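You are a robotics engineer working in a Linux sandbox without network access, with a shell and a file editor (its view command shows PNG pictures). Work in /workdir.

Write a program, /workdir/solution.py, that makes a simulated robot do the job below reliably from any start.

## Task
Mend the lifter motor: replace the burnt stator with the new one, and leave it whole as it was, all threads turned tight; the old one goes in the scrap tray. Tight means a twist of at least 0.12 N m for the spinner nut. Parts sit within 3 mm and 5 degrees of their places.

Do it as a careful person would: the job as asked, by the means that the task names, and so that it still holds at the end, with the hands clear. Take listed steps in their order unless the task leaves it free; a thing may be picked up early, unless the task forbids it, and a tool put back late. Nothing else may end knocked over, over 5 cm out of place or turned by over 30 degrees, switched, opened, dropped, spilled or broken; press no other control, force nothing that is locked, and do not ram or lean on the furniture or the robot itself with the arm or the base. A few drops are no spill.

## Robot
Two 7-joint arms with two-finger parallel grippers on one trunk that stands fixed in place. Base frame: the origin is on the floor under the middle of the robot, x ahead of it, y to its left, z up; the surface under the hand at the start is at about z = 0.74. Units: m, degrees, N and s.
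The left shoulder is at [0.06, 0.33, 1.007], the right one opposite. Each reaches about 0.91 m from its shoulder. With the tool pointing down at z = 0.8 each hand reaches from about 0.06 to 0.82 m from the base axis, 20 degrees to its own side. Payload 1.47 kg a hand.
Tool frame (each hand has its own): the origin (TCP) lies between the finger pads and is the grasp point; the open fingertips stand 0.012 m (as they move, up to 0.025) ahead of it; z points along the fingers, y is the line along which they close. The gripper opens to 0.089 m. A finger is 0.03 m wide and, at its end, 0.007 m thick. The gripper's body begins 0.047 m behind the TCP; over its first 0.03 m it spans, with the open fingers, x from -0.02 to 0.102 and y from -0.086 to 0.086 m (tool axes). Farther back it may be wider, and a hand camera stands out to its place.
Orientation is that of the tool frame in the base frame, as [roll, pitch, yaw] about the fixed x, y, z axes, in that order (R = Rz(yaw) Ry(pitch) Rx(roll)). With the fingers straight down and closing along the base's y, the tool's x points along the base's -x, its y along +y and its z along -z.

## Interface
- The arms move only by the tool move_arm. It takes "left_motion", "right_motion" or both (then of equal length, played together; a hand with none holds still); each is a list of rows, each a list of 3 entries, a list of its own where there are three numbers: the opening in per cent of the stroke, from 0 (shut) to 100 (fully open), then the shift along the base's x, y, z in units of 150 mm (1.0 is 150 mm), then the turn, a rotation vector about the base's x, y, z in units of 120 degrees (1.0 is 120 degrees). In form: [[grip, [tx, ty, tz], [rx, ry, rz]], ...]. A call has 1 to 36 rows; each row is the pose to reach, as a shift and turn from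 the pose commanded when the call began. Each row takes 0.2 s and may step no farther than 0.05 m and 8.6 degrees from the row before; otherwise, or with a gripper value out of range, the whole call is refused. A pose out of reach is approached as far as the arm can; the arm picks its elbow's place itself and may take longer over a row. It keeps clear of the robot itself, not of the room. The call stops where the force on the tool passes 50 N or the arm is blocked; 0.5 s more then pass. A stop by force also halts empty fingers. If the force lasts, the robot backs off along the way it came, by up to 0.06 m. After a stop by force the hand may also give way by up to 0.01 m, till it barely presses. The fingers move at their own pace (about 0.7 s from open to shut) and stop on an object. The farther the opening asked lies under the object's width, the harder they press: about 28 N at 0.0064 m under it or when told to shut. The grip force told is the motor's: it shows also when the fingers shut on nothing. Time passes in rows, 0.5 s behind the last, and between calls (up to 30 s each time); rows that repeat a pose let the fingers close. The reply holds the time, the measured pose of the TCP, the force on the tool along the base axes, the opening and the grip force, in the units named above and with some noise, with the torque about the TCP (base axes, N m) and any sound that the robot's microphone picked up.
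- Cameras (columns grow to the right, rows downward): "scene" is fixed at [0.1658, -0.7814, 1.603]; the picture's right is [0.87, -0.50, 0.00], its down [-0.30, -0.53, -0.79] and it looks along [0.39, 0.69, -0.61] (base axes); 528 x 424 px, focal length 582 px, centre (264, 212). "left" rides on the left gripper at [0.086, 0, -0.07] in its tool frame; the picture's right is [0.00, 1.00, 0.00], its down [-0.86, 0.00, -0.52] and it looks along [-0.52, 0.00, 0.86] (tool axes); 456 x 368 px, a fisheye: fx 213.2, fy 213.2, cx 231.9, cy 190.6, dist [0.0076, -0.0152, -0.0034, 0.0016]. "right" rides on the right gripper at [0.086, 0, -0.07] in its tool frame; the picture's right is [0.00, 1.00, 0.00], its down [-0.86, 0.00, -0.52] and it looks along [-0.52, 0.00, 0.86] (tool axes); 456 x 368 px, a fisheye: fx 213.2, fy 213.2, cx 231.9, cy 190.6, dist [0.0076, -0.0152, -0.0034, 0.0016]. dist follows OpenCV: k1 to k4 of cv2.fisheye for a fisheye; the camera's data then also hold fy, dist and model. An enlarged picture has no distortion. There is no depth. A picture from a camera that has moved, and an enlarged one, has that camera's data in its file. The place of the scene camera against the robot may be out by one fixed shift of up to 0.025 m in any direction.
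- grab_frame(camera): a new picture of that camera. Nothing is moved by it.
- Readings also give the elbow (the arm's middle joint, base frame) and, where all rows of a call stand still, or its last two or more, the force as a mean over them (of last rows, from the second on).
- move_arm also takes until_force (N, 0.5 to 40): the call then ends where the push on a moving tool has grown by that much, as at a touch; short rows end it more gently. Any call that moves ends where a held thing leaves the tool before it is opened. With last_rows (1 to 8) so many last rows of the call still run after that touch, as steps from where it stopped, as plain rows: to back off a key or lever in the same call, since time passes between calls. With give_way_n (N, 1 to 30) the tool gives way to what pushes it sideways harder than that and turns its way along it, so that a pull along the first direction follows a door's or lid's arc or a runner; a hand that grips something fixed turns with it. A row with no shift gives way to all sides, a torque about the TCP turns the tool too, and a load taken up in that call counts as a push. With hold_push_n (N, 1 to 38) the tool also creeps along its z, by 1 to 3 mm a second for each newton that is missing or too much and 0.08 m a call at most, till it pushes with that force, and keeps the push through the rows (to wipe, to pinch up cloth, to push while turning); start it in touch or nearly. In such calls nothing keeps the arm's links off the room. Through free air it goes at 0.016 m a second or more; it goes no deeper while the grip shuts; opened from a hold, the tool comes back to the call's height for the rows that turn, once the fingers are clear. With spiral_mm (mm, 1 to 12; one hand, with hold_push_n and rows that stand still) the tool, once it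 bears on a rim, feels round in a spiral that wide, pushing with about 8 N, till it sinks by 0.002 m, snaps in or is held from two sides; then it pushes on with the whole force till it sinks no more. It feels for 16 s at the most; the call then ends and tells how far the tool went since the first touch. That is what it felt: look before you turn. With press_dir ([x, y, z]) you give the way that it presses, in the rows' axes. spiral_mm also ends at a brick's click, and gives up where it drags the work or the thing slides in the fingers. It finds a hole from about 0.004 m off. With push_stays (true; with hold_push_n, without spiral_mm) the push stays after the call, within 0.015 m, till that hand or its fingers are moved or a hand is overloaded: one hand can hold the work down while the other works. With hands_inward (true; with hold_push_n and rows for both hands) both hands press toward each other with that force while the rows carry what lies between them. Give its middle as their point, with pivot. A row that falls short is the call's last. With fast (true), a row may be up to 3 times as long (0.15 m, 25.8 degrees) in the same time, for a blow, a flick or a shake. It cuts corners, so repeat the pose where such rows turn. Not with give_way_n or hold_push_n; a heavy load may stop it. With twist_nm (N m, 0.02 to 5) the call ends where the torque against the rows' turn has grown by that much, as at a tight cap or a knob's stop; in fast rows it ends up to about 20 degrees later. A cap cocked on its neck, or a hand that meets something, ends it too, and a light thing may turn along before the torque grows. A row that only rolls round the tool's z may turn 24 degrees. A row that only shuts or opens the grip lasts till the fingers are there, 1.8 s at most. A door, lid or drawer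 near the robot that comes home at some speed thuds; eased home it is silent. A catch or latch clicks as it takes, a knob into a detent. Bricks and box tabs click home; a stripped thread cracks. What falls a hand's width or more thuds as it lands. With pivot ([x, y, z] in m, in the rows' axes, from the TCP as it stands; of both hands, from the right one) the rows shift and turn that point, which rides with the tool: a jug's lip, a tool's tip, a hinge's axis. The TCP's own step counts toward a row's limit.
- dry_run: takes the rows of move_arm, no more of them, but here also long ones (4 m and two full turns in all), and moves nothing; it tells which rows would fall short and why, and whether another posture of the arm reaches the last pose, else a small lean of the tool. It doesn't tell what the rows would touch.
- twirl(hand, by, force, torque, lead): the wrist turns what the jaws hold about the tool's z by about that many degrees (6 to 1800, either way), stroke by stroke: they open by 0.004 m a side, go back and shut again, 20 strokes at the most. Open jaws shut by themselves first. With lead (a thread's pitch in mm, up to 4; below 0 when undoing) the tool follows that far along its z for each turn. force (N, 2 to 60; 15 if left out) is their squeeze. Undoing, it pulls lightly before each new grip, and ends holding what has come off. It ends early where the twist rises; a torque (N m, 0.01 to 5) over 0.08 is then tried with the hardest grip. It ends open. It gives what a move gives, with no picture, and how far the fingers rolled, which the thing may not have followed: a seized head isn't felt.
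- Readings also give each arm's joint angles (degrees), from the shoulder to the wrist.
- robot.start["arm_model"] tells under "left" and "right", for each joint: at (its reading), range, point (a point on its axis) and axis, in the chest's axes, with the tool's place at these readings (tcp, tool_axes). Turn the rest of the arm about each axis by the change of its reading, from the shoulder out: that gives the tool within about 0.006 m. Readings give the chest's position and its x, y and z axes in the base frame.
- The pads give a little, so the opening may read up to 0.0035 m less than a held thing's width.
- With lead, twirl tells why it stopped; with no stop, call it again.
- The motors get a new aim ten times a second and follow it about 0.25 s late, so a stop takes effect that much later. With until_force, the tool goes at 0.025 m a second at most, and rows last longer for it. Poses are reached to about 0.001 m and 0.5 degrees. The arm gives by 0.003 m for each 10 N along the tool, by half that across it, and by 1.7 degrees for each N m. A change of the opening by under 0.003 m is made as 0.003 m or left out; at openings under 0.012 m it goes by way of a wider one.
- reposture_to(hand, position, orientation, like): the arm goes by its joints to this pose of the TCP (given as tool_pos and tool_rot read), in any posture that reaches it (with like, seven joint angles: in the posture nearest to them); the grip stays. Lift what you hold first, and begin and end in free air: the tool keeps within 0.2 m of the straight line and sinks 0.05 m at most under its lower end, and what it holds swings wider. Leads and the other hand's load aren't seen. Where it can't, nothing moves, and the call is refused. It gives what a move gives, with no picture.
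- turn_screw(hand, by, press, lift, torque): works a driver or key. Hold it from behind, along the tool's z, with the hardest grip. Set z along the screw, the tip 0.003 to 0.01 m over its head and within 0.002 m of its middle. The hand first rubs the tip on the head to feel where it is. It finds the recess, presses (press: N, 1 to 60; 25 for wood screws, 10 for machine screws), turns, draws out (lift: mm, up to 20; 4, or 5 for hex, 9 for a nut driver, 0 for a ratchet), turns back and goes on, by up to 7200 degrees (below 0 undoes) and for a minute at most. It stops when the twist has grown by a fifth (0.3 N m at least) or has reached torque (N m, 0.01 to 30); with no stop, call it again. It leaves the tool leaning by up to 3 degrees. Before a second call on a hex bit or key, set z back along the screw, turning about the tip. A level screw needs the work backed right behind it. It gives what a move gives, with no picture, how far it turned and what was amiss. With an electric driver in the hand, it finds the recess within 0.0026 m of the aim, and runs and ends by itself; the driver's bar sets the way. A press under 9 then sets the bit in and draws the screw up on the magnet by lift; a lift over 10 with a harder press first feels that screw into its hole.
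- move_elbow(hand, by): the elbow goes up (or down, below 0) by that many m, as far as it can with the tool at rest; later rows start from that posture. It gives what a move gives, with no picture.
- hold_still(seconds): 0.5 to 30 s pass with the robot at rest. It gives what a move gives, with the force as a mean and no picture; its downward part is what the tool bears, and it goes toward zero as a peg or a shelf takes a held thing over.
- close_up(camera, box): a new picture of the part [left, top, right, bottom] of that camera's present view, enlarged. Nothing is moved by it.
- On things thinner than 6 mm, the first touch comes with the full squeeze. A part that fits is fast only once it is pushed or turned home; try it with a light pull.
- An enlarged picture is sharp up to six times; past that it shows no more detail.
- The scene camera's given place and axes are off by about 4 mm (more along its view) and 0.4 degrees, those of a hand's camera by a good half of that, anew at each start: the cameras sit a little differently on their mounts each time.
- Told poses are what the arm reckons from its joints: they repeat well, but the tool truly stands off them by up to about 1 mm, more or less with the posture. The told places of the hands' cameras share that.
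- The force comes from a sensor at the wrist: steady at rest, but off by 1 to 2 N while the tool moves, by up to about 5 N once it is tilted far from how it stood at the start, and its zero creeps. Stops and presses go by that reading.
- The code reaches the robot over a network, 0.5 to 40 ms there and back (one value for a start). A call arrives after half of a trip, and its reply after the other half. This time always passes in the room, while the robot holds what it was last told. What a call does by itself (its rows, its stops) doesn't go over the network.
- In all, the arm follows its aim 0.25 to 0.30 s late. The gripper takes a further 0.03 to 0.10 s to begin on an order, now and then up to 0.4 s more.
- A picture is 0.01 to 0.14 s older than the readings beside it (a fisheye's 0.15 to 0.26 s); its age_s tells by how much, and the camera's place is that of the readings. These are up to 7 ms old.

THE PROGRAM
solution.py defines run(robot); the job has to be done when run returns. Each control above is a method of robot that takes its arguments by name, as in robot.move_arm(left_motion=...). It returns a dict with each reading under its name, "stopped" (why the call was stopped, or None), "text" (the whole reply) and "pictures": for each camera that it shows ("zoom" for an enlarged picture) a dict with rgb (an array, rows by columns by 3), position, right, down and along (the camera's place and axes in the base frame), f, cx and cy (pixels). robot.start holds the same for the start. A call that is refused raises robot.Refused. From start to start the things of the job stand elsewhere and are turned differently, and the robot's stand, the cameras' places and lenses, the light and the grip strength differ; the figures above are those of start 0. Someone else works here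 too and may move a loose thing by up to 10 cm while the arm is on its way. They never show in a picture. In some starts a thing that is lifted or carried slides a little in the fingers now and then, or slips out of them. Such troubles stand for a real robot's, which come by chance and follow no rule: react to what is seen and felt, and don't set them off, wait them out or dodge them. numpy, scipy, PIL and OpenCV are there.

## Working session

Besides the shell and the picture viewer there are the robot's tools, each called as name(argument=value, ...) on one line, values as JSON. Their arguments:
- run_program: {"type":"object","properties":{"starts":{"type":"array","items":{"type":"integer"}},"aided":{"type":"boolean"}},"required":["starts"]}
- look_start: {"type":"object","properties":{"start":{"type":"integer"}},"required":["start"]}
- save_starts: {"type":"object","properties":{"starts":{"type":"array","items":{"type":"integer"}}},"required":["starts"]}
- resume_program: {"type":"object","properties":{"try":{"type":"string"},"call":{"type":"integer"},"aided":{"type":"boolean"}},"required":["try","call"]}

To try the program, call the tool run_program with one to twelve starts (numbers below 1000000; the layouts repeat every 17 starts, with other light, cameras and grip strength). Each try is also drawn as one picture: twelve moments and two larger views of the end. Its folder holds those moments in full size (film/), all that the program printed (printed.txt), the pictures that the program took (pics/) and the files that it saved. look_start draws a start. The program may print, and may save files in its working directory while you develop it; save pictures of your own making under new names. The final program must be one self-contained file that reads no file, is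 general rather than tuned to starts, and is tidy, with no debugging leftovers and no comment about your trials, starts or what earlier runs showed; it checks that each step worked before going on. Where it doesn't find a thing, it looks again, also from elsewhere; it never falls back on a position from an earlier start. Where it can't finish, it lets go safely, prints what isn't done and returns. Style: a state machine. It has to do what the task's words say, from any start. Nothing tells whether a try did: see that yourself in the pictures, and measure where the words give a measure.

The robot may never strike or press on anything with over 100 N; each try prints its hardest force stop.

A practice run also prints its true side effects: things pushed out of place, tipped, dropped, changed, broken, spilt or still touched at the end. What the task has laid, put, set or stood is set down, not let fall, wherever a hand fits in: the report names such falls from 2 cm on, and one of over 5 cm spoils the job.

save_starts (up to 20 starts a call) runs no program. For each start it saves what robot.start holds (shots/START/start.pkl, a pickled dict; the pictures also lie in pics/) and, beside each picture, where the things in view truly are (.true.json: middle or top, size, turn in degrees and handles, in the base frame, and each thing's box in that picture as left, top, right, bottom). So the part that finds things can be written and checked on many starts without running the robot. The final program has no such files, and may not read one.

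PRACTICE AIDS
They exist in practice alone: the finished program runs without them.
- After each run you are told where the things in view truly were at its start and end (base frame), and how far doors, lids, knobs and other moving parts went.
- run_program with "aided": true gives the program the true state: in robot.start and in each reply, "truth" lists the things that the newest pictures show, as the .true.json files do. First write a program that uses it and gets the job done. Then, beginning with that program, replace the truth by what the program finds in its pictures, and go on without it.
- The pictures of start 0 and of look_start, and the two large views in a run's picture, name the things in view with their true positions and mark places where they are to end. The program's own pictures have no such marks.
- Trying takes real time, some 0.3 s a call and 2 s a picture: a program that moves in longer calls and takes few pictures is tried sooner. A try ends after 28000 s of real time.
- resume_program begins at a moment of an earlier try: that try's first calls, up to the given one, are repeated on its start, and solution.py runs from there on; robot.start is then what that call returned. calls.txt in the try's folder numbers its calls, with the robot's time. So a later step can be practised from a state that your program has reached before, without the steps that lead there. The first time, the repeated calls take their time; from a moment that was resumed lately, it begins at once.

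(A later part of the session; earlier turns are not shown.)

```bash
cd /workdir && cat sol/g_job.py; cat dev/build.py dev/dbg.py dev/ev.py dev/lg.sh
```

```text
# ----------------------------------------------------------------------------- the job

class State(Enum):
    SURVEY = "find the motor"
    REVIEW = "look the board over"
    SEARCH = "find the {}"
    RIGHT = "stand the {} up"
    DRAG = "draw the {} into the open"
    UNSCREW = "unscrew the {}"
    LIFT_OFF = "lift off the {}"
    PULL_OFF = "pull off the {}"
    SCRAP = "lay the {} in the scrap tray"
    FIT = "fit the {}"
    SNAP = "snap the {} home"
    TIGHTEN = "tighten the {}"
    INSPECT = "inspect the work"
    DONE = "done"


ATTEMPTS = 8
BELL_TOP = 0.0178
THREAD_PITCH = 0.001
THREAD_LENGTH = 0.006
TIGHTENING_TORQUE = 0.2
NUDGES = MM * np.array([(0, 0, 0), (1.2, 0, 0), (-1.2, 0, 0), (0, 1.2, 0), (0, -1.2, 0),
                        (2.4, 0, 0), (-2.4, 0, 0)])


class Job(Worker):
    """The state machine. What is known of the bench decides which state comes next."""

    def __init__(self, robot):
        super().__init__(robot)
        self.done = set()
        self.propeller_yaw = None
        self.handlers = {
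            State.SURVEY: self.survey, State.REVIEW: self.review, State.SEARCH: self.find,
            State.RIGHT: self.right, State.DRAG: self.drag, State.UNSCREW: self.unscrew,
            State.LIFT_OFF: self.lift_off, State.PULL_OFF: self.pull_off, State.SCRAP: self.scrap,
            State.FIT: self.fit, State.SNAP: self.snap, State.TIGHTEN: self.tighten, State.INSPECT: self.inspect}

    def step(self):
        """The step of the repair that is due, and the part that it is about."""
        mounted = self.bench.mounted
        if BURNT in mounted[:-1]:
            return {NUT: State.UNSCREW, BELL: State.PULL_OFF}.get(mounted[-1], State.LIFT_OFF), mounted[-1]
        if State.SCRAP not in self.done:
            return State.SCRAP, BURNT
        if BELL in mounted and State.SNAP not in self.done:
            return State.SNAP, BELL
        if mounted[-1:] == [PROPELLER] and abs(wrap(self.bench.yaws[PROPELLER] - self.propeller_yaw, 180)) > 3.5:
            return State.LIFT_OFF, PROPELLER
        if len(mounted) < len(NEW_BUILD):
            return State.FIT, NEW_BUILD[len(mounted)]
        return next((state for state in (State.TIGHTEN, State.INSPECT) if state not in self.done), State.DONE), NUT

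    def due(self):
        """The next state: the step that is due, or what has to be put right before it."""
        bench = self.bench
        if State.SURVEY not in self.done:
            return State.SURVEY, BELL
        state, part = self.step()
        if state is not State.DONE and State.REVIEW not in self.done:
            return State.REVIEW, part
        for other, pose in bench.loose.items():
            if pose.pos[2] > bench.motor.pos[2] + 0.01:  # it has come to lie on the motor
                state, part = State.LIFT_OFF, other
        for needed in (part, TRAY) if state is State.SCRAP else (part,):
            if not bench.knows(needed):
                return State.SEARCH, needed
        if part in bench.loose and part is PROPELLER and not bench.plan(part, self.arms, ANY_STYLE):
            return State.DRAG, part
        if part in bench.loose and bench.loose[part].tilt > FALLEN:
            return State.RIGHT, part
        return state, part

    def run(self):
        attempts = Counter()
        state, part = self.due()
        while state is not State.DONE and attempts[state, part] < ATTEMPTS:
            attempts[state, part] += state is not State.REVIEW
            self.done.discard(State.REVIEW)
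            try:
                self.handlers[state](part)
            except Trouble as trouble:
                print(f"Setback while trying to {state.value.format(part.name)}: {trouble}.")
                self.recover()
            state, part = self.due()
        for arm in self.arms:
            with suppress(Trouble):
                self.travel(arm, arm.home)
        if state is State.DONE:
            print("The motor is mended, and the burnt stator lies in the scrap tray.")
        else:
            print(f"Not done: could not {state.value.format(part.name)}, nor do what follows.")

    def recover(self):
        """Free the hands: lift them clear, and lay down what is still held."""
        with suppress(Trouble):
            if self.hold:
                self.check_hold()
        for arm in sorted(self.arms, key=lambda arm: arm is self.helper):
            with suppress(Trouble):
                if not (self.hold and self.hold.arm is arm) and arm.opening < arm.gap - 3 * MM:
                    arm.grip(arm.gap + FINGER_PLAY)
                arm.move(self.above(arm.aim))
        self.helper = None
        for _ in range(3):
            if self.hold:
                with suppress(Trouble):
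                    self.park()

    # --- the states

    def survey(self, _):
        for arm in self.arms:
            self.travel(arm, arm.home)
            arm.calibrate()
        self.find_motor()
        for arm in sorted(self.arms, key=lambda arm: arm is self.nearest(self.bench.motor.pos)):
            self.balance_colours(arm)
        self.bench.yaws[PROPELLER] = 90.0
        self.measure(self.approach_motor(), PROPELLER)
        self.propeller_yaw = self.bench.yaws[PROPELLER]
        self.done.add(State.SURVEY)

    def review(self, _):
        """Search for all that has been moved, or has not been seen since it was lost."""
        self.done.add(State.REVIEW)
        wanted = NEW_BUILD + [TRAY] + ([] if State.SCRAP in self.done else [BURNT])
        for part in self.strays() + [part for part in wanted if not self.bench.knows(part)]:
            with suppress(Trouble):
                self.find(part)

    def right(self, part):
        plan = self.bench.righting(part, self.arms)
        if plan is None:
            self.bench.forget(part)
            raise Trouble("no hand has room to take it")
        self.take(part, plan)
        self.park()

    def drag(self, part):
        """The shut fingertips press lightly on the hub and slide it along."""
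        bench = self.bench
        pose, shift = bench.loose[part], bench.way_out(part)
        skin, blocks = hand_skin(0.0), bench.things(but=part) + bench.surroundings()
        pushes = [Pose(part.height * UP, tool_rot(heading)).raised(-fingertip(0.0)) for heading in HEADINGS]
        cost, arm, push = min(((bench.cost(arm, push + pose.pos, skin, blocks), arm, push)
                               for arm in self.arms for push in pushes), key=lambda option: option[0])
        if shift is None or not np.isfinite(cost):
            bench.forget(part)
            raise Trouble("it is hemmed in")
        arm.opening = STROKE
        self.travel(arm, push + pose.pos)
        push += self.measure(arm, part).pos
        arm.opening = 0.0
        arm.move(self.above(push))
        bench.forget(part)
        if arm.feel(push + -0.008 * UP, 3, step=2.5 * MM):
            arm.play([arm.aim + -0.002 * UP])
            arm.feel(arm.aim + shift, 12)
        arm.move(self.above(arm.aim))

    def unscrew(self, nut):
        """Twirling with lead pulls at the nut, which can lift the boom: that is for the last turn."""
        for _ in range(6):
            plan = self.choose(nut, self.arms, CENTRED)
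            self.reach(nut, plan)
            arm, turns = plan.arm, (THREAD_LENGTH - self.bench.slackness) / THREAD_PITCH
            if turns > 1.3:
                arm.twirl(by=-360 * min(turns - 0.5, 3), force=30, torque=0.6)
                continue
            arm.twirl(by=-900, force=30, lead=-THREAD_PITCH / MM)
            if arm.holds(nut.width):
                arm.grip(0.0)
                if not self.snagged(arm, nut):
                    self.lift(Hold(arm, nut, plan.grip.inverse(), plan.stance))
                    return self.park()
                arm.grip(nut.width + FINGER_PLAY)
        raise Trouble("it does not come off its thread")

    def lift_off(self, part):
        self.take(part, self.choose(part, self.arms, ANY_STYLE))
        self.park()

    def pull_off(self, bell):
        """The bell is snapped on and the boom lies loose, so the other hand holds the boom down."""
        bench = self.bench
        helper = self.nearest(bench.motor(Y))
        puller = next(arm for arm in self.arms if arm is not helper)
        rot = turn(-30 * bench.motor.rot[:, 0]) @ tool_rot(bench.board().yaw)
        press = Pose((0, 0.072, -0.002), bench.motor.rot.T @ rot).raised(-fingertip(0.0))
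        helper.opening = STROKE
        self.travel(helper, bench.motor @ press)
        self.measure_motor(helper)
        helper.grip(0.0)
        helper.move(self.above(bench.motor @ press))
        self.lower(helper, bench.motor @ press + 0.008 * UP)
        if not helper.feel(bench.motor @ press + -0.006 * UP, 4):
            raise Trouble("the boom is not felt")
        helper.play([helper.aim + -0.009 * UP])
        self.helper = helper
        plan = self.choose(bell, [puller], [(45, 0.0)])
        self.reach(bell, plan)
        hold = self.grasp(bell, plan)
        puller.feel(puller.aim + 0.014 * UP, 35, step=0.8 * MM)
        self.lift(hold)
        self.helper = None
        helper.move(helper.aim + 0.06 * (UP + 0.6 * bench.motor.rot[:, 1]))
        self.park()

    def scrap(self, stator):
        bench = self.bench
        plan = bench.plan(stator, self.arms, ANY_STYLE, bench.loose[TRAY].raised(TRAY_FLOOR))
        if plan is None:
            return self.lift_off(stator)
        self.take(stator, plan)
        self.stand_back(bench.loose[TRAY].raised(TRAY_FLOOR) @ Pose((0, 0, 0), turn(plan.turn * UP)), 0.05, 0.0)
        floor = self.measure(plan.arm, TRAY).raised(TRAY_FLOOR)
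        cost, target = bench.best_turn(self.hold, floor)
        if not np.isfinite(cost):
            raise Trouble("the hand has no room in the tray")
        self.set_down(target)
        bench.forget(stator)
        self.done.add(State.SCRAP)

    def fit(self, part):
        bench = self.bench
        bench.yaws.update({NEW: bench.yaws[BURNT], PROPELLER: self.propeller_yaw} if part is NEW else
                          {PROPELLER: self.propeller_yaw} if part is PROPELLER else {})
        bench.slackness = THREAD_LENGTH
        period = {NUT: 15, NEW: 30}.get(part, 360)
        plan = bench.plan(part, self.arms, CENTRED if part is NUT else ANY_STYLE, bench.seat(part), period)
        if plan is None:
            return self.lift_off(part)
        self.take(part, plan)
        arm = plan.arm
        bench.yaws[part] += plan.turn
        self.stand_back(bench.seat(part), 0.02, 0.04)
        self.measure_motor(arm)
        self.slide_on()
        if part is NUT:
            arm.twirl(by=720, force=30, lead=THREAD_PITCH / MM)
        self.release()
        bench.mounted.append(part)
        arm.move(self.above(arm.aim))
        self.measure_seat(arm, part)
        if part not in bench.mounted:
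            raise Trouble("it is not seen on its seat")

    def slide_on(self):
        """Lower the held part over the post or shaft, feeling round if it lands on the top."""
        arm, part = self.hold[:2]
        seat = self.bench.seat(part)
        entry = self.bench.top() - seat.pos[2] + 0.003
        arm.move(self.above(self.tool_for(seat)))
        for nudge in NUDGES @ turn(heading_of(arm.aim.rot) * UP).T:
            if not self.measure_hold() or part is NUT and self.hold.pose.pos[2] > fingertip(part.width) + 0.008:
                raise Trouble("it sits badly in the fingers")
            arm.move(self.tool_for(seat) + nudge + entry * UP)
            arm.feel(self.tool_for(seat) + nudge + -0.012 * UP, 7, step=1.2 * MM)
            self.check_hold()
            for look in (False, True):
                if look:
                    self.measure_hold()
                if arm.pose.pos[2] - self.tool_for(seat).pos[2] < 0.004:
                    return
            arm.move(Pose([*arm.aim.pos[:2], self.tool_for(seat).pos[2] + entry], arm.aim.rot))
        raise Trouble("it does not slide on")

    def snap(self, bell):
        """The bell would slip in a grip, so the fingertips push on it, astride its collar."""
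        bench = self.bench
        arm = self.nearest(bench.motor.pos)
        arm.opening = 0.023
        push = Pose(BELL_TOP * UP, tool_rot(arm.outward(bench.motor.pos))).raised(-fingertip(arm.opening))
        self.travel(arm, push + bench.seat(bell).pos + 0.04 * UP)
        push += self.measure(arm, bell).pos
        arm.move(push + 0.035 * UP)
        if not arm.feel(push + -0.012 * UP, 4, step=2.5 * MM) or arm.pose.pos[2] > push.pos[2] + 0.005:
            raise Trouble("the fingertips do not come down on it")
        for force in (26, 36):
            arm.press(force)
            if "snap" in self.rig.heard.rpartition("pop")[2]:
                return self.done.add(State.SNAP)
        raise Trouble("no snap is heard")

    def tighten(self, nut):
        for _ in range(5):
            plan = self.choose(nut, self.arms, CENTRED)
            self.reach(nut, plan)
            reply = plan.arm.twirl(by=1080, force=30, lead=THREAD_PITCH / MM, torque=TIGHTENING_TORQUE)
            if "torque asked for" in (reply["stopped"] or ""):
                return self.done.add(State.TIGHTEN)
        raise Trouble("the twist does not rise")

    def inspect(self, nut):
        """See that the tight nut is down on the washer, and that the tray holds the burnt stator."""
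        bench = self.bench
        self.measure(self.approach_motor(), nut)
        if bench.slackness > 1.5 * MM:
            self.done.remove(State.TIGHTEN)
            self.unscrew(nut)
            raise Trouble("the nut stuck fast above its seat")
        tray = bench.loose.get(TRAY)
        if tray:
            floor = np.array(list(itertools.product(np.linspace(-0.04, 0.04, 21), np.linspace(-0.03, 0.03, 15), [0.01])))
            view = self.hover(tray.pos, 0.13).look(tray.pos, 0.12)
            if view.shows(BURNT.colour, tray(floor)[None]).mean() < 0.08:
                self.done.remove(State.SCRAP)
                raise Trouble("the burnt stator is not in the tray")
        self.done.add(State.INSPECT)


def run(robot):
    Job(robot).run()
# build.py [clean] | [RUN N] [exp.py]
import sys,glob,pickle,base64
s=''.join(open(f).read() for f in sorted(glob.glob('/workdir/sol/?_*.py')))
a=sys.argv[1:]
if a!=['clean']:
    s+=open('/workdir/dev/dbg.py').read()
    if a and not a[0].endswith('.py'):
        snap=pickle.load(open(glob.glob('/workdir/runs/%s*/dbg.pkl'%a[0])[0],'rb'))[0][int(a[1])]
        s+='_RESUME=%r\n'%base64.b64encode(pickle.dumps(snap))
    if a and a[-1].endswith('.py'): s+=open(a[-1]).read()
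open('/workdir/solution.py','w').write(s); compile(s,'s','exec'); print(len(s.split('\n')),'lines')


# ---- DEV ONLY
import pickle as _pk, base64 as _b64, sys as _sys, traceback as _tb, builtins as _bi
np.set_printoptions(precision=4,suppress=True,linewidth=200)
_log=open('log.txt','w'); _N=[0]; _T={}; _FITS=[]; _SNAP={}
def log(*a): _log.write(' '.join(map(str,a))+'\n'); _log.flush()
def print(*a): log('PRINT',*a); _bi.print(*a)
_PARTS={p.name:p for p in OLD_BUILD+[NEW,TRAY]}
_TN={'spinner nut':'spinner nut','washer':'propeller washer','propeller':'lifter propeller','bell':'motor bell','burnt stator':'burnt stator','new stator':'new stator','scrap tray':'scrap tray'}
_ON={id(p.outline):p.name for p in _PARTS.values()}; _ON[id(POST_OUTLINE)]='post'; _ON[id(BOARD_OUTLINE)]='board'
_call=Rig.call
def _c(self,control,**kw):
    _N[0]+=1
    try: rep=_call(self,control,**kw)
    except Trouble as e: log(_N[0],'REFUSED',e); raise
    t=rep.get('truth')
    for o in (t['things'] if isinstance(t,dict) else t or []):
        if 'centre' in o: _T[o['name']]=o
    if control=='close_up': _c.pic=rep['pictures']['zoom']; return rep
    h=kw.get('hand') or ('left' if 'left_motion' in kw else 'right')
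    if h+'_tool_pos' in rep:
        extra=[l[:150] for l in rep['text'].split('\n') if not l.startswith(('left','right','chest','time','stopped'))]
        f=_sys._getframe(1); names=[]
        while f and len(names)<3:
            if f.f_code.co_name not in('<module>','play','<genexpr>','_h','run'): names.append(f.f_code.co_name)
            f=f.f_back
        log(' ',_N[0],'<'.join(names),h[0].upper(),len(kw.get(h+'_motion',[])),rep[h+'_tool_pos'],rep[h+'_tool_rot'],'J7',rep[h+'_joint angles'][6],'F',rep.get(h+'_mean force',rep[h+'_wrist_force']),'g',rep[h+'_finger_gap'],{k:v for k,v in kw.items() if 'motion' not in k and k!='hand'} or '',('STOP '+rep['stopped'][:(60 if 'as much as was asked' in rep['stopped'] else 300)]) if rep['stopped'] else '',extra or '')
    return rep
Rig.call=_c
_R=[]; _L=['']
_refine=refine
def refine(*a,**k): f=_refine(*a,**k); _R.append(f); return f
_likeliest=likeliest
def likeliest(fits,m): f=_likeliest(fits,m); _L[0]='/'.join('%.2f%s'%(g.support,'*'*(g is f)) for g in fits); return f
def _err(part,p):
    o=_T.get(_TN[part.name]); return 'err %s tt %s'%(np.round((p.raised(part.height/2).pos-o['centre'])/MM,1),o['tilt']) if o else ''
_match=match
def match(outline,view,guesses,*a,**k):
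    fit=_match(outline,view,guesses,*a,**k); nm=_ON.get(id(outline),'finger'); p=fit.pose; s=''
    if nm in _PARTS and _TN[nm] in _T:
        o=_T[_TN[nm]]; s='err %s true tilt %s yaw %s'%(np.round((p.raised(_PARTS[nm].height/2).pos-o['centre'])/MM,1),o['tilt'],o['yaw'])
    log(' ',_N[0],'FIT',_sys._getframe(1).f_code.co_name,nm,'%.2f'%fit.support,p.pos,'tilt %.1f yaw %.1f'%(p.tilt,p.yaw),'moved',np.round((p.pos-guesses[0].pos)/MM,1),s)
    im=np.clip(view.rgb[:,:,::-1],0,255).astype(np.uint8).copy()
    for u,w in view.project(outline.trace(p,view)[0]):
        if abs(u)<2000 and abs(w)<2000: cv2.circle(im,(int(round(u)),int(round(w))),1,(0,255,0),-1)
    cv2.putText(im,'%d %s %.2f'%(_N[0],nm,fit.support),(3,18),0,0.65,(0,255,255),2); cv2.imwrite('fit_%03d.jpg'%_N[0],im)
    _FITS.append(dict(pic=dict(_c.pic,rgb=cv2.imencode('.png',np.asarray(_c.pic['rgb']))[1]),guess=(guesses[0].pos,guesses[0].rot),n=_N[0],name=nm,eye=view.eye,tool=(view.tool.pos,view.tool.rot),pose=(p.pos,p.rot),truth=dict(_T),by=_sys._getframe(1).f_code.co_name))
    return fit
def _dump(j):
    b=j.bench; P=lambda p:(p.pos,p.rot)
    return dict(motor=b.motor and P(b.motor),mounted=[p.name for p in b.mounted],loose={p.name:P(v) for p,v in b.loose.items()},yaws={p.name:v for p,v in b.yaws.items()},done=[s.name for s in j.done],
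        arms=[dict(mount=P(a.mount),told=a.told_mounts,balance=a.balance,opening=a.opening,aim=P(a.aim),lens={k:(v if k!='rgb' else np.zeros(v.shape[:2]+(0,))) for k,v in a.lens.items()}) for a in j.arms],
        start={k:j.rig.robot.start[k] for k in('arm_model','chest position','chest axes')},n=_N[0],slack=b.slackness,py=j.propeller_yaw,heard=j.rig.heard)
def run(robot):
    S=_pk.loads(_b64.b64decode(_RESUME)) if _RESUME else None
    if S:
        robot.start.update(S['start']); robot.start['pictures']={s:a['lens'] for s,a in zip(('left','right'),S['arms'])}; _N[0]=S['n']
    j=Job(robot)
    if S:
        b=j.bench; b.motor=Pose(*S['motor']); b.mounted=[_PARTS[n] for n in S['mounted']]; b.loose={_PARTS[n]:Pose(*v) for n,v in S['loose'].items()}
        b.yaws={_PARTS[n]:v for n,v in S['yaws'].items()}; b.slackness=S['slack']; j.done={State[n] for n in S['done']}; j.propeller_yaw=S.get('py',90.0); j.rig.heard=S.get('heard','')
        for a,d in zip(j.arms,S['arms']): a.mount=Pose(*d['mount']); a.told_mounts=d['told']; a.opening=d['opening']; a.balance=d.get('balance',a.balance); a.aim=Pose(*d['aim'])
    def wrapped(state,fn):
        def _h(part):
            _SNAP[_N[0]]=_dump(j); log('STATE' if state is not State.REVIEW else ' state',_N[0],state.name,part.name,'t',j.rig.readings['time'])
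            return fn(part)
        return _h
    _ms=j.measure_seat
    def ms(arm,part):
        _R.clear(); r=_ms(arm,part); f=max(_R,key=lambda f:f.support)
        log(' ',_N[0],'SEAT',part.name,r,'mounted' if part in j.bench.mounted else 'not','%.2f rise %.1f yaw %.1f'%(f.support,(f.pose.pos[2]-j.bench.motor.pos[2]-part.seat)/MM,j.bench.yaws[part]),'true',_T.get(_TN[part.name],{}).get('foot_top_z')); return r
    j.measure_seat=ms
    _iv=j.inverted
    def iv(arm,part,pose):
        _R.clear(); r=_iv(arm,part,pose)
        if _R: log(' ',_N[0],'BEVEL',part.name,'%.2f'%_R[-1].support,'true tilt',_T.get(_TN[part.name],{}).get('tilt'))
        return r
    j.inverted=iv
    _rg=Bench.righting
    def rg(self,part,arms):
        p=_rg(self,part,arms); t=p and self.loose[part]@p.grip; log('  RIGHTING',part.name,p and (round(p.cost),p.arm.side,'head',round(heading_of(t.rot)),'lean',round(angle_between(t.axis,-UP)*np.sign(t.rot[2,0])),'to tilt',round(p.stance.tilt))); return p
    Bench.righting=rg
    _mh=j.measure_hold
    def mh():
        a=j.hold.pose; r=_mh(); b=j.hold.pose; log('  HOLD',j.hold.part.name,r,_L[0],'shift',np.round((b.pos-a.pos)/MM,1),'turn %.1f'%angle_between(a.axis,b.axis),_err(j.hold.part,j.hold.arm.pose@b)); return r
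    j.measure_hold=mh
    _fd=j.find
    def fd(part):
        a=j.bench.loose.get(part); _fd(part); b=j.bench.pose(part); log('  FOUND',part.name,b.pos,'tilt %.0f'%b.tilt,_L[0],'was',a and np.round((a.pos-b.pos)/MM),_err(part,b))
    j.find=fd
    _plan=Bench.plan
    def plan(self,part,*a,**k):
        p=_plan(self,part,*a,**k); log('  PLAN',part.name,p and (float(round(p.cost,1)),p.arm.side,'head',round(heading_of((self.pose(part)@p.grip).rot)),'lean',round(angle_between(p.grip.axis,-UP)),'off',round(p.grip.inverse().pos[0]*1000),'turn',float(p.turn))); return p
    Bench.plan=plan
    j.handlers[State.SEARCH]=j.find; j.handlers={s:wrapped(s,f) for s,f in j.handlers.items()}
    try: _EXPERIMENT(j) if _EXPERIMENT else j.run()
    except BaseException: print(_tb.format_exc()[-1500:])
    log('END',_N[0],j.rig.readings['time'])
    _pk.dump((_SNAP,_FITS),open('dbg.pkl','wb'))
_RESUME=None; _EXPERIMENT=None
# offline re-run of sight / measure_hold / measure_motor on saved pictures: ev.py RUNGLOB [by] [part]
exec(open('/workdir/dev/off.py').read())
from collections import defaultdict
from multiprocessing import Pool
import os
PARTS={p.name:p for p in OLD_BUILD+[NEW,TRAY]}
TN={'washer':'propeller washer','propeller':'lifter propeller','bell':'motor bell'}
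class FakeArm:
    def __init__(s,v): s.v=v; s.pose=v.tool
    def look(s,*a): return s.v
LAST=[None]; _l=likeliest
def likeliest(f,m): r=_l(f,m); LAST[0]=r; LAST[1:]=['/'.join('%.2f%s'%(g.support,'*'*(g is r)) for g in f)]; return r
def one(d):
    out=[]; snap=pickle.load(open(d+'/dbg.pkl','rb'))[0]; S=snap[max(snap)]
    for f in load(d):
        if f['name'] not in PARTS or (BY and f['by']!=BY) or (PN and PN not in f['name']): continue
        part=PARTS[f['name']]; o=f['truth'].get(TN.get(part.name,part.name))
        if not o: continue
        w=Worker.__new__(Worker); w.bench=Bench(); w.bench.motor=Pose(*S['motor']); w.blades=lambda a,p:p
        arm=FakeArm(f['view']); g=Pose(*f['guess']); LAST[:]=[None,'']
        if f['by']=='sight':
            if part is BELL and f['n']<20: continue
            wide=norm(f['view'].eye-g.pos)>0.19 or o['tilt']>45
            w.sight(arm,part,variants(part,g.upright() if wide else g,(0,18,36)+part.rests[1:] if wide else (0,)),0.02 if wide else 0.012); fit=LAST[0]
        elif f['by']=='measure_hold':
            w.hold=Hold(arm,part,f['view'].tool.inverse()@g,None); w.check_hold=lambda:0; w.measure_hold(); fit=LAST[0]
        else:
            fit=match(part.outline,f['view'],variants(part,g),0.012,np.array([0.003,0.003,0.003,1,1,8 if part is BELL else 0]))
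        e=(fit.pose.raised(part.height/2).pos-o['centre'])/MM; e0=(f['P'].raised(part.height/2).pos-o['centre'])/MM
        if norm(e0)>25: 
            out.append(('false',part.name,fit.support,e*0,e0*0,0,'')); continue
        dt=fit.pose.tilt-min(o['tilt'],180-o['tilt'] if o['tilt']>170 else 999)
        bad=norm(e)>3.5 or abs(dt)>8 or (f['by']=='sight' and fit.support<0.7 and part is not TRAY)
        if bad: cv2.imwrite('/tmp/ev/%s_%d.png'%(d[-11:].strip('/'),f['n']),draw(f['view'],part.outline,fit.pose,'%.2f'%fit.support))
        out.append((f['by'],part.name,fit.support,e,e0,dt,bad and '%s %d %s %s %s err %s tilt %.0f/%s'%(d[-11:],f['n'],f['by'],part.name,LAST[1],np.round(e,1),fit.pose.tilt,o['tilt'])))
    return out
if __name__=='__main__':
    a=sys.argv+['','','']; BY,PN=a[2],a[3]; os.system('rm -rf /tmp/ev; mkdir /tmp/ev')
    if os.environ.get('X'): exec(os.environ['X'])
    cv2.setNumThreads(0)
    R=[r for o in Pool(8).map(one,[d for d in sorted(glob.glob('/workdir/runs/'+a[1])) if os.path.exists(d+'/dbg.pkl')]) for r in o]
    G=defaultdict(list)
    for r in R: G[r[:2]].append(r)
    for k,v in sorted(G.items()):
        e=np.array([r[3] for r in v]); e0=np.array([r[4] for r in v])
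        print(k,len(v),'sup',np.round(np.percentile([r[2] for r in v],[0,50,100]),2),'med|e|',np.round(np.median(np.abs(e),0),1),'p90 %.1f was %.1f'%(np.percentile(norm(e),90),np.percentile(norm(e0),90)))
    for r in R:
        if r[6]: print(r[6])
#!/bin/bash
# lg.sh RUN [from] [to] [pattern to drop]
f=$(ls -d /workdir/runs/$1* | head -1)/log.txt
awk -v a=${2:-0} -v b=${3:-99999} '{ if ($1+0>0) n=$1+0; else if ($1=="STATE") n=$2+0; if (n>=a && n<=b) print }' $f | grep -v -E "${4:-move<travel}" | sed -e 's/np.float64//g; s/STOP stopped in row \([0-9]*\) ([a-z]* hand): the force on the tool changed.*\(\[.*\]\)$/TOUCH\1 \2/; s/STOP stopped in row \([0-9]*\) ([a-z]* hand): the force on the tool changed.*/TOUCH\1/; s/until_force/uf/; s/true tilt/tt/; s/  */ /g' | cut -c1-${W:-210}
```

```bash
cd /workdir && python dev/build.py && nproc && cat dev/off.py dev/ed.py
```

```text
1707 lines
2
import glob,pickle,json,cv2,numpy as np
exec(''.join(open(f).read() for f in sorted(glob.glob('/workdir/sol/?_*.py'))))
np.set_printoptions(precision=4,suppress=True,linewidth=200)
def load(run):
    """fits of a run dir, each with its view"""
    d=run if '/' in run else glob.glob('/workdir/runs/%s*'%run)[0]
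    snap,fits=pickle.load(open(d+'/dbg.pkl','rb'))
    if fits and 'pic' not in fits[0]:
        calls=[int(l.split()[0]) for l in open(d+'/calls.txt') if 'close_up' in l]
        pics=dict(zip(calls,sorted(glob.glob(d+'/pics/*zoom.png'))))
    for f in fits:
        if 'pic' in f: p=dict(f['pic']); p['rgb']=cv2.imdecode(p['rgb'],1)
        else:
            p=json.load(open(pics[f['n']][:-3]+'json')); p['rgb']=cv2.imread(pics[f['n']])[:,:,::-1]
        f['view']=View(p,f['eye'],Pose(*f['tool'])); f['P']=Pose(*f['pose']); f['run']=d.split('/')[-1]
    return fits
def draw(view,outline,pose,txt=''):
    im=np.clip(view.rgb[:,:,::-1],0,255).astype(np.uint8).copy()
    for u,w in view.project(outline.trace(pose,view)[0]):
        if abs(u)<2000 and abs(w)<2000: cv2.circle(im,(int(round(u)),int(round(w))),1,(0,255,0),-1)
    cv2.putText(im,txt,(3,18),0,0.6,(0,255,255),2); return im
import sys; sys.path.insert(0,'/workdir/dev'); from mont import mont
def pic(run,n):
    d=glob.glob('/workdir/runs/%s'%run)[0]
    calls=[int(l.split()[0]) for l in open(d+'/calls.txt') if 'close_up' in l]
    f=dict(zip(calls,sorted(glob.glob(d+'/pics/*zoom.png'))))[min(c for c in calls if c>=n)]
    p=json.load(open(f[:-3]+'json')); p['rgb']=cv2.imread(f)[:,:,::-1]
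    return View(p,np.array(p['position']),None)
def sub(f,a,b):
    f=[g for g in __import__('glob').glob('/workdir/sol/%s_*.py'%f)][0] if len(f)==1 else f
    s=open(f).read(); assert s.count(a)==1,(f,a,s.count(a)); open(f,'w').write(s.replace(a,b))
def between(f,a,b,new):
    f=[g for g in __import__('glob').glob('/workdir/sol/%s_*.py'%f)][0]
    s=open(f).read(); assert s.count(a)==1,(a,s.count(a)); i=s.index(a); j=s.index(b,i) if b else len(s); open(f,'w').write(s[:i]+new+s[j:])
```

run_program(starts=[0,12,1,4,6,11], aided=true)

```text
start 0: the program ran to its end; ended at 778 s after 282 calls; force stops 0; side effects: none; picture: runs/024_start0/film.png
truly, at the start (base frame, m): new stator middle [0.596, -0.175, 0.761], turned 148.0 degrees; lifter propeller middle [0.64, 0.03, 0.808], turned -90.0 degrees; propeller washer middle [0.64, 0.03, 0.816], turned -90.0 degrees; motor bell middle [0.64, 0.03, 0.804], turned -90.0 degrees; spinner nut middle [0.64, 0.03, 0.832], turned -90.0 degrees; scrap tray top [0.704, -0.086, 0.758], turned 122.0 degrees; motor boom middle [0.64, 0.096, 0.774], turned -90.0 degrees; motor repair board middle [0.64, 0.03, 0.755], turned -90.0 degrees
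truly, at the end (base frame, m): new stator middle [0.641, 0.03, 0.785], turned 180.0 degrees; lifter propeller middle [0.641, 0.03, 0.808], turned -89.0 degrees; propeller washer middle [0.64, 0.03, 0.816], turned -94.0 degrees; motor bell middle [0.64, 0.03, 0.804], turned -92.0 degrees; spinner nut middle [0.64, 0.03, 0.832], turned -13.0 degrees; burnt stator middle [0.705, -0.086, 0.765], turned -83.0 degrees; scrap tray top [0.704, -0.086, 0.758], turned 122.0 degrees; orange crew t-shirt middle [0.399, -0.55, 0.77], its own corners (two of the hem, then the upper outer ends) [[0.321, -0.529, 0.742], [0.387, -0.579, 0.745], [0.386, -0.636, 0.741], [0.343, -0.461, 0.741]], the middle of its top edge [0.497, -0.575, 0.749], 18% lying open; motor boom middle [0.64, 0.096, 0.774], turned -90.0 degrees; video plug middle [0.453, 0.658, 0.746], turned 90.0 degrees; scrap tray middle [0.704, -0.086, 0.766], turned 122.0 degrees; motor repair board middle [0.641, 0.03, 0.755], turned -90.0 degrees
Setback while trying to fit the propeller: it is not seen on its seat.
The motor is mended, and the burnt stator lies in the scrap tray.

start 12: the program ran to its end; ended at 790 s after 294 calls; force stops 0; side effects: none; picture: runs/024_start12/film.png
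truly, at the start (base frame, m): new stator middle [0.737, 0.085, 0.761], turned 35.0 degrees; lifter propeller middle [0.64, 0.13, 0.808], turned -90.0 degrees; propeller washer middle [0.64, 0.13, 0.816], turned -90.0 degrees; motor bell middle [0.64, 0.13, 0.804], turned -90.0 degrees; spinner nut middle [0.64, 0.13, 0.832], turned -90.0 degrees; scrap tray top [0.644, -0.098, 0.754], turned -176.0 degrees; scrap tray middle [0.644, -0.1, 0.761], turned -176.0 degrees; motor repair board middle [0.64, 0.13, 0.755], turned -90.0 degrees
truly, at the end (base frame, m): new stator middle [0.641, 0.13, 0.785], turned 31.0 degrees; lifter propeller middle [0.641, 0.131, 0.808], turned -89.0 degrees; propeller washer middle [0.64, 0.13, 0.816], turned -68.0 degrees; motor bell middle [0.641, 0.13, 0.804], turned -90.0 degrees; spinner nut middle [0.641, 0.13, 0.832], turned -36.0 degrees; burnt stator middle [0.644, -0.104, 0.759], turned 137.0 degrees; scrap tray top [0.644, -0.1, 0.753], turned -178.0 degrees; orange crew t-shirt middle [0.398, -0.45, 0.77], its own corners (two of the hem, then the upper outer ends) [[0.321, -0.429, 0.742], [0.387, -0.479, 0.745], [0.386, -0.536, 0.741], [0.343, -0.361, 0.741]], the middle of its top edge [0.497, -0.475, 0.749], 18% lying open; motor boom middle [0.64, 0.196, 0.774], turned -90.0 degrees; motor repair board middle [0.641, 0.13, 0.755], turned -90.0 degrees; scrap tray middle [0.644, -0.102, 0.761], turned -178.0 degrees
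Setback while trying to fit the new stator: the new stator is no longer where it was.
The motor is mended, and the burnt stator lies in the scrap tray.

start 1: the program ran to its end; ended at 777 s after 277 calls; force stops 0; side effects: none; picture: runs/024_start1/film.png
truly, at the start (base frame, m): new stator middle [0.708, 0.103, 0.761], turned 44.0 degrees; lifter propeller middle [0.74, 0.18, 0.808], turned -90.0 degrees; propeller washer middle [0.74, 0.18, 0.816], turned -90.0 degrees; motor bell middle [0.74, 0.18, 0.804], turned -90.0 degrees; spinner nut middle [0.74, 0.18, 0.832], turned -90.0 degrees; scrap tray top [0.751, -0.054, 0.754], turned -57.0 degrees; motor boom middle [0.74, 0.245, 0.774], turned -90.0 degrees; motor repair board middle [0.74, 0.18, 0.755], turned -90.0 degrees
truly, at the end (base frame, m): new stator middle [0.74, 0.18, 0.785], turned 90.0 degrees; lifter propeller middle [0.741, 0.18, 0.808], turned -90.0 degrees; propeller washer middle [0.74, 0.18, 0.816], turned -82.0 degrees; motor bell middle [0.74, 0.18, 0.804], turned -90.0 degrees; spinner nut middle [0.74, 0.18, 0.832], turned -121.0 degrees; burnt stator middle [0.751, -0.059, 0.76], turned -93.0 degrees; scrap tray top [0.751, -0.056, 0.754], turned -57.0 degrees; orange crew t-shirt middle [0.498, -0.4, 0.77], its own corners (two of the hem, then the upper outer ends) [[0.421, -0.379, 0.742], [0.487, -0.429, 0.745], [0.486, -0.486, 0.741], [0.443, -0.311, 0.741]], the middle of its top edge [0.597, -0.425, 0.749], 18% lying open; motor boom middle [0.74, 0.245, 0.774], turned -90.0 degrees; motor repair board middle [0.74, 0.18, 0.755], turned -90.0 degrees
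The motor is mended, and the burnt stator lies in the scrap tray.

start 4: the program ran to its end; ended at 788 s after 292 calls; force stops 0; side effects: none; picture: runs/024_start4/film.png
truly, at the start (base frame, m): new stator middle [0.72, -0.189, 0.756], turned 40.0 degrees; lifter propeller middle [0.64, 0.03, 0.808], turned -90.0 degrees; propeller washer middle [0.64, 0.03, 0.816], turned -90.0 degrees; motor bell middle [0.64, 0.03, 0.804], turned -90.0 degrees; spinner nut middle [0.64, 0.03, 0.832], turned -90.0 degrees; scrap tray top [0.735, -0.081, 0.758], turned -5.0 degrees; motor boom middle [0.64, 0.096, 0.774], turned -90.0 degrees; motor repair board middle [0.64, 0.03, 0.755], turned -90.0 degrees
truly, at the end (base frame, m): new stator middle [0.64, 0.03, 0.785], turned 150.0 degrees; lifter propeller middle [0.641, 0.03, 0.808], turned -90.0 degrees; propeller washer middle [0.641, 0.03, 0.816], turned -97.0 degrees; motor bell middle [0.64, 0.03, 0.804], turned -90.0 degrees; spinner nut middle [0.64, 0.03, 0.832], turned -114.0 degrees; burnt stator middle [0.736, -0.08, 0.765], turned -35.0 degrees; scrap tray top [0.735, -0.081, 0.758], turned -5.0 degrees; orange crew t-shirt middle [0.399, -0.55, 0.77], its own corners (two of the hem, then the upper outer ends) [[0.321, -0.529, 0.742], [0.387, -0.579, 0.745], [0.386, -0.636, 0.741], [0.343, -0.461, 0.741]], the middle of its top edge [0.497, -0.575, 0.749], 18% lying open; motor boom middle [0.64, 0.096, 0.774], turned -90.0 degrees; video plug middle [0.453, 0.658, 0.746], turned 90.0 degrees; motor repair board middle [0.64, 0.03, 0.755], turned -90.0 degrees; scrap tray middle [0.735, -0.081, 0.766], turned -5.0 degrees
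The motor is mended, and the burnt stator lies in the scrap tray.

start 6: the program ran to its end; ended at 810 s after 316 calls; force stops 0; side effects: none; picture: runs/024_start6/film.png
truly, at the start (base frame, m): new stator middle [0.723, 0.141, 0.761], turned 149.0 degrees; lifter propeller middle [0.64, 0.13, 0.808], turned -90.0 degrees; propeller washer middle [0.64, 0.13, 0.816], turned -90.0 degrees; motor bell middle [0.64, 0.13, 0.804], turned -90.0 degrees; spinner nut middle [0.64, 0.13, 0.832], turned -90.0 degrees; burnt stator middle [0.64, 0.13, 0.785], turned -90.0 degrees; scrap tray top [0.67, -0.109, 0.753], turned 133.0 degrees; motor boom middle [0.64, 0.195, 0.774], turned -90.0 degrees; motor repair board middle [0.64, 0.13, 0.755], turned -90.0 degrees; scrap tray middle [0.67, -0.111, 0.761], turned 133.0 degrees
truly, at the end (base frame, m): new stator middle [0.64, 0.13, 0.785], turned 121.0 degrees; lifter propeller middle [0.64, 0.13, 0.808], turned -90.0 degrees; propeller washer middle [0.64, 0.13, 0.816], turned -83.0 degrees; motor bell middle [0.64, 0.13, 0.804], turned -91.0 degrees; spinner nut middle [0.64, 0.13, 0.832], turned -52.0 degrees; burnt stator middle [0.67, -0.113, 0.76], turned -78.0 degrees; scrap tray top [0.67, -0.111, 0.753], turned 133.0 degrees; orange crew t-shirt middle [0.398, -0.45, 0.77], its own corners (two of the hem, then the upper outer ends) [[0.321, -0.429, 0.742], [0.387, -0.479, 0.745], [0.386, -0.536, 0.741], [0.343, -0.361, 0.741]], the middle of its top edge [0.497, -0.475, 0.749], 18% lying open; motor boom middle [0.64, 0.196, 0.774], turned -90.0 degrees; motor repair board middle [0.64, 0.13, 0.755], turned -90.0 degrees; scrap tray middle [0.67, -0.112, 0.761],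 turned 133.0 degrees
Setback while trying to fit the propeller: the propeller is no longer where it was.
The motor is mended, and the burnt stator lies in the scrap tray.

start 11: the program ran to its end; ended at 767 s after 278 calls; force stops 0; side effects: none; picture: runs/024_start11/film.png
truly, at the start (base frame, m): new stator middle [0.715, 0.163, 0.761], turned -23.0 degrees; lifter propeller middle [0.64, 0.18, 0.808], turned -90.0 degrees; propeller washer middle [0.64, 0.18, 0.816], turned -90.0 degrees; motor bell middle [0.64, 0.18, 0.804], turned -90.0 degrees; spinner nut middle [0.64, 0.18, 0.832], turned -90.0 degrees; scrap tray top [0.677, -0.037, 0.756], turned 179.0 degrees; motor boom middle [0.64, 0.245, 0.774], turned -90.0 degrees; scrap tray middle [0.677, -0.04, 0.763], turned 179.0 degrees; motor repair board middle [0.64, 0.18, 0.755], turned -90.0 degrees
truly, at the end (base frame, m): new stator middle [0.64, 0.181, 0.785], turned 31.0 degrees; lifter propeller middle [0.641, 0.181, 0.808], turned -89.0 degrees; propeller washer middle [0.64, 0.181, 0.816], turned -84.0 degrees; motor bell middle [0.64, 0.181, 0.804], turned -90.0 degrees; spinner nut middle [0.64, 0.181, 0.832], turned -145.0 degrees; burnt stator middle [0.678, -0.057, 0.757], turned 136.0 degrees; scrap tray top [0.677, -0.04, 0.755], turned 180.0 degrees; orange crew t-shirt middle [0.398, -0.4, 0.77], its own corners (two of the hem, then the upper outer ends) [[0.321, -0.379, 0.742], [0.387, -0.429, 0.745], [0.386, -0.486, 0.741], [0.343, -0.311, 0.741]], the middle of its top edge [0.497, -0.425, 0.749], 18% lying open; motor boom middle [0.64, 0.246, 0.774], turned -90.0 degrees; motor repair board middle [0.641, 0.18, 0.755], turned -90.0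 degrees; scrap tray middle [0.677, -0.043, 0.762], turned 180.0 degrees
The motor is mended, and the burnt stator lies in the scrap tray.
```

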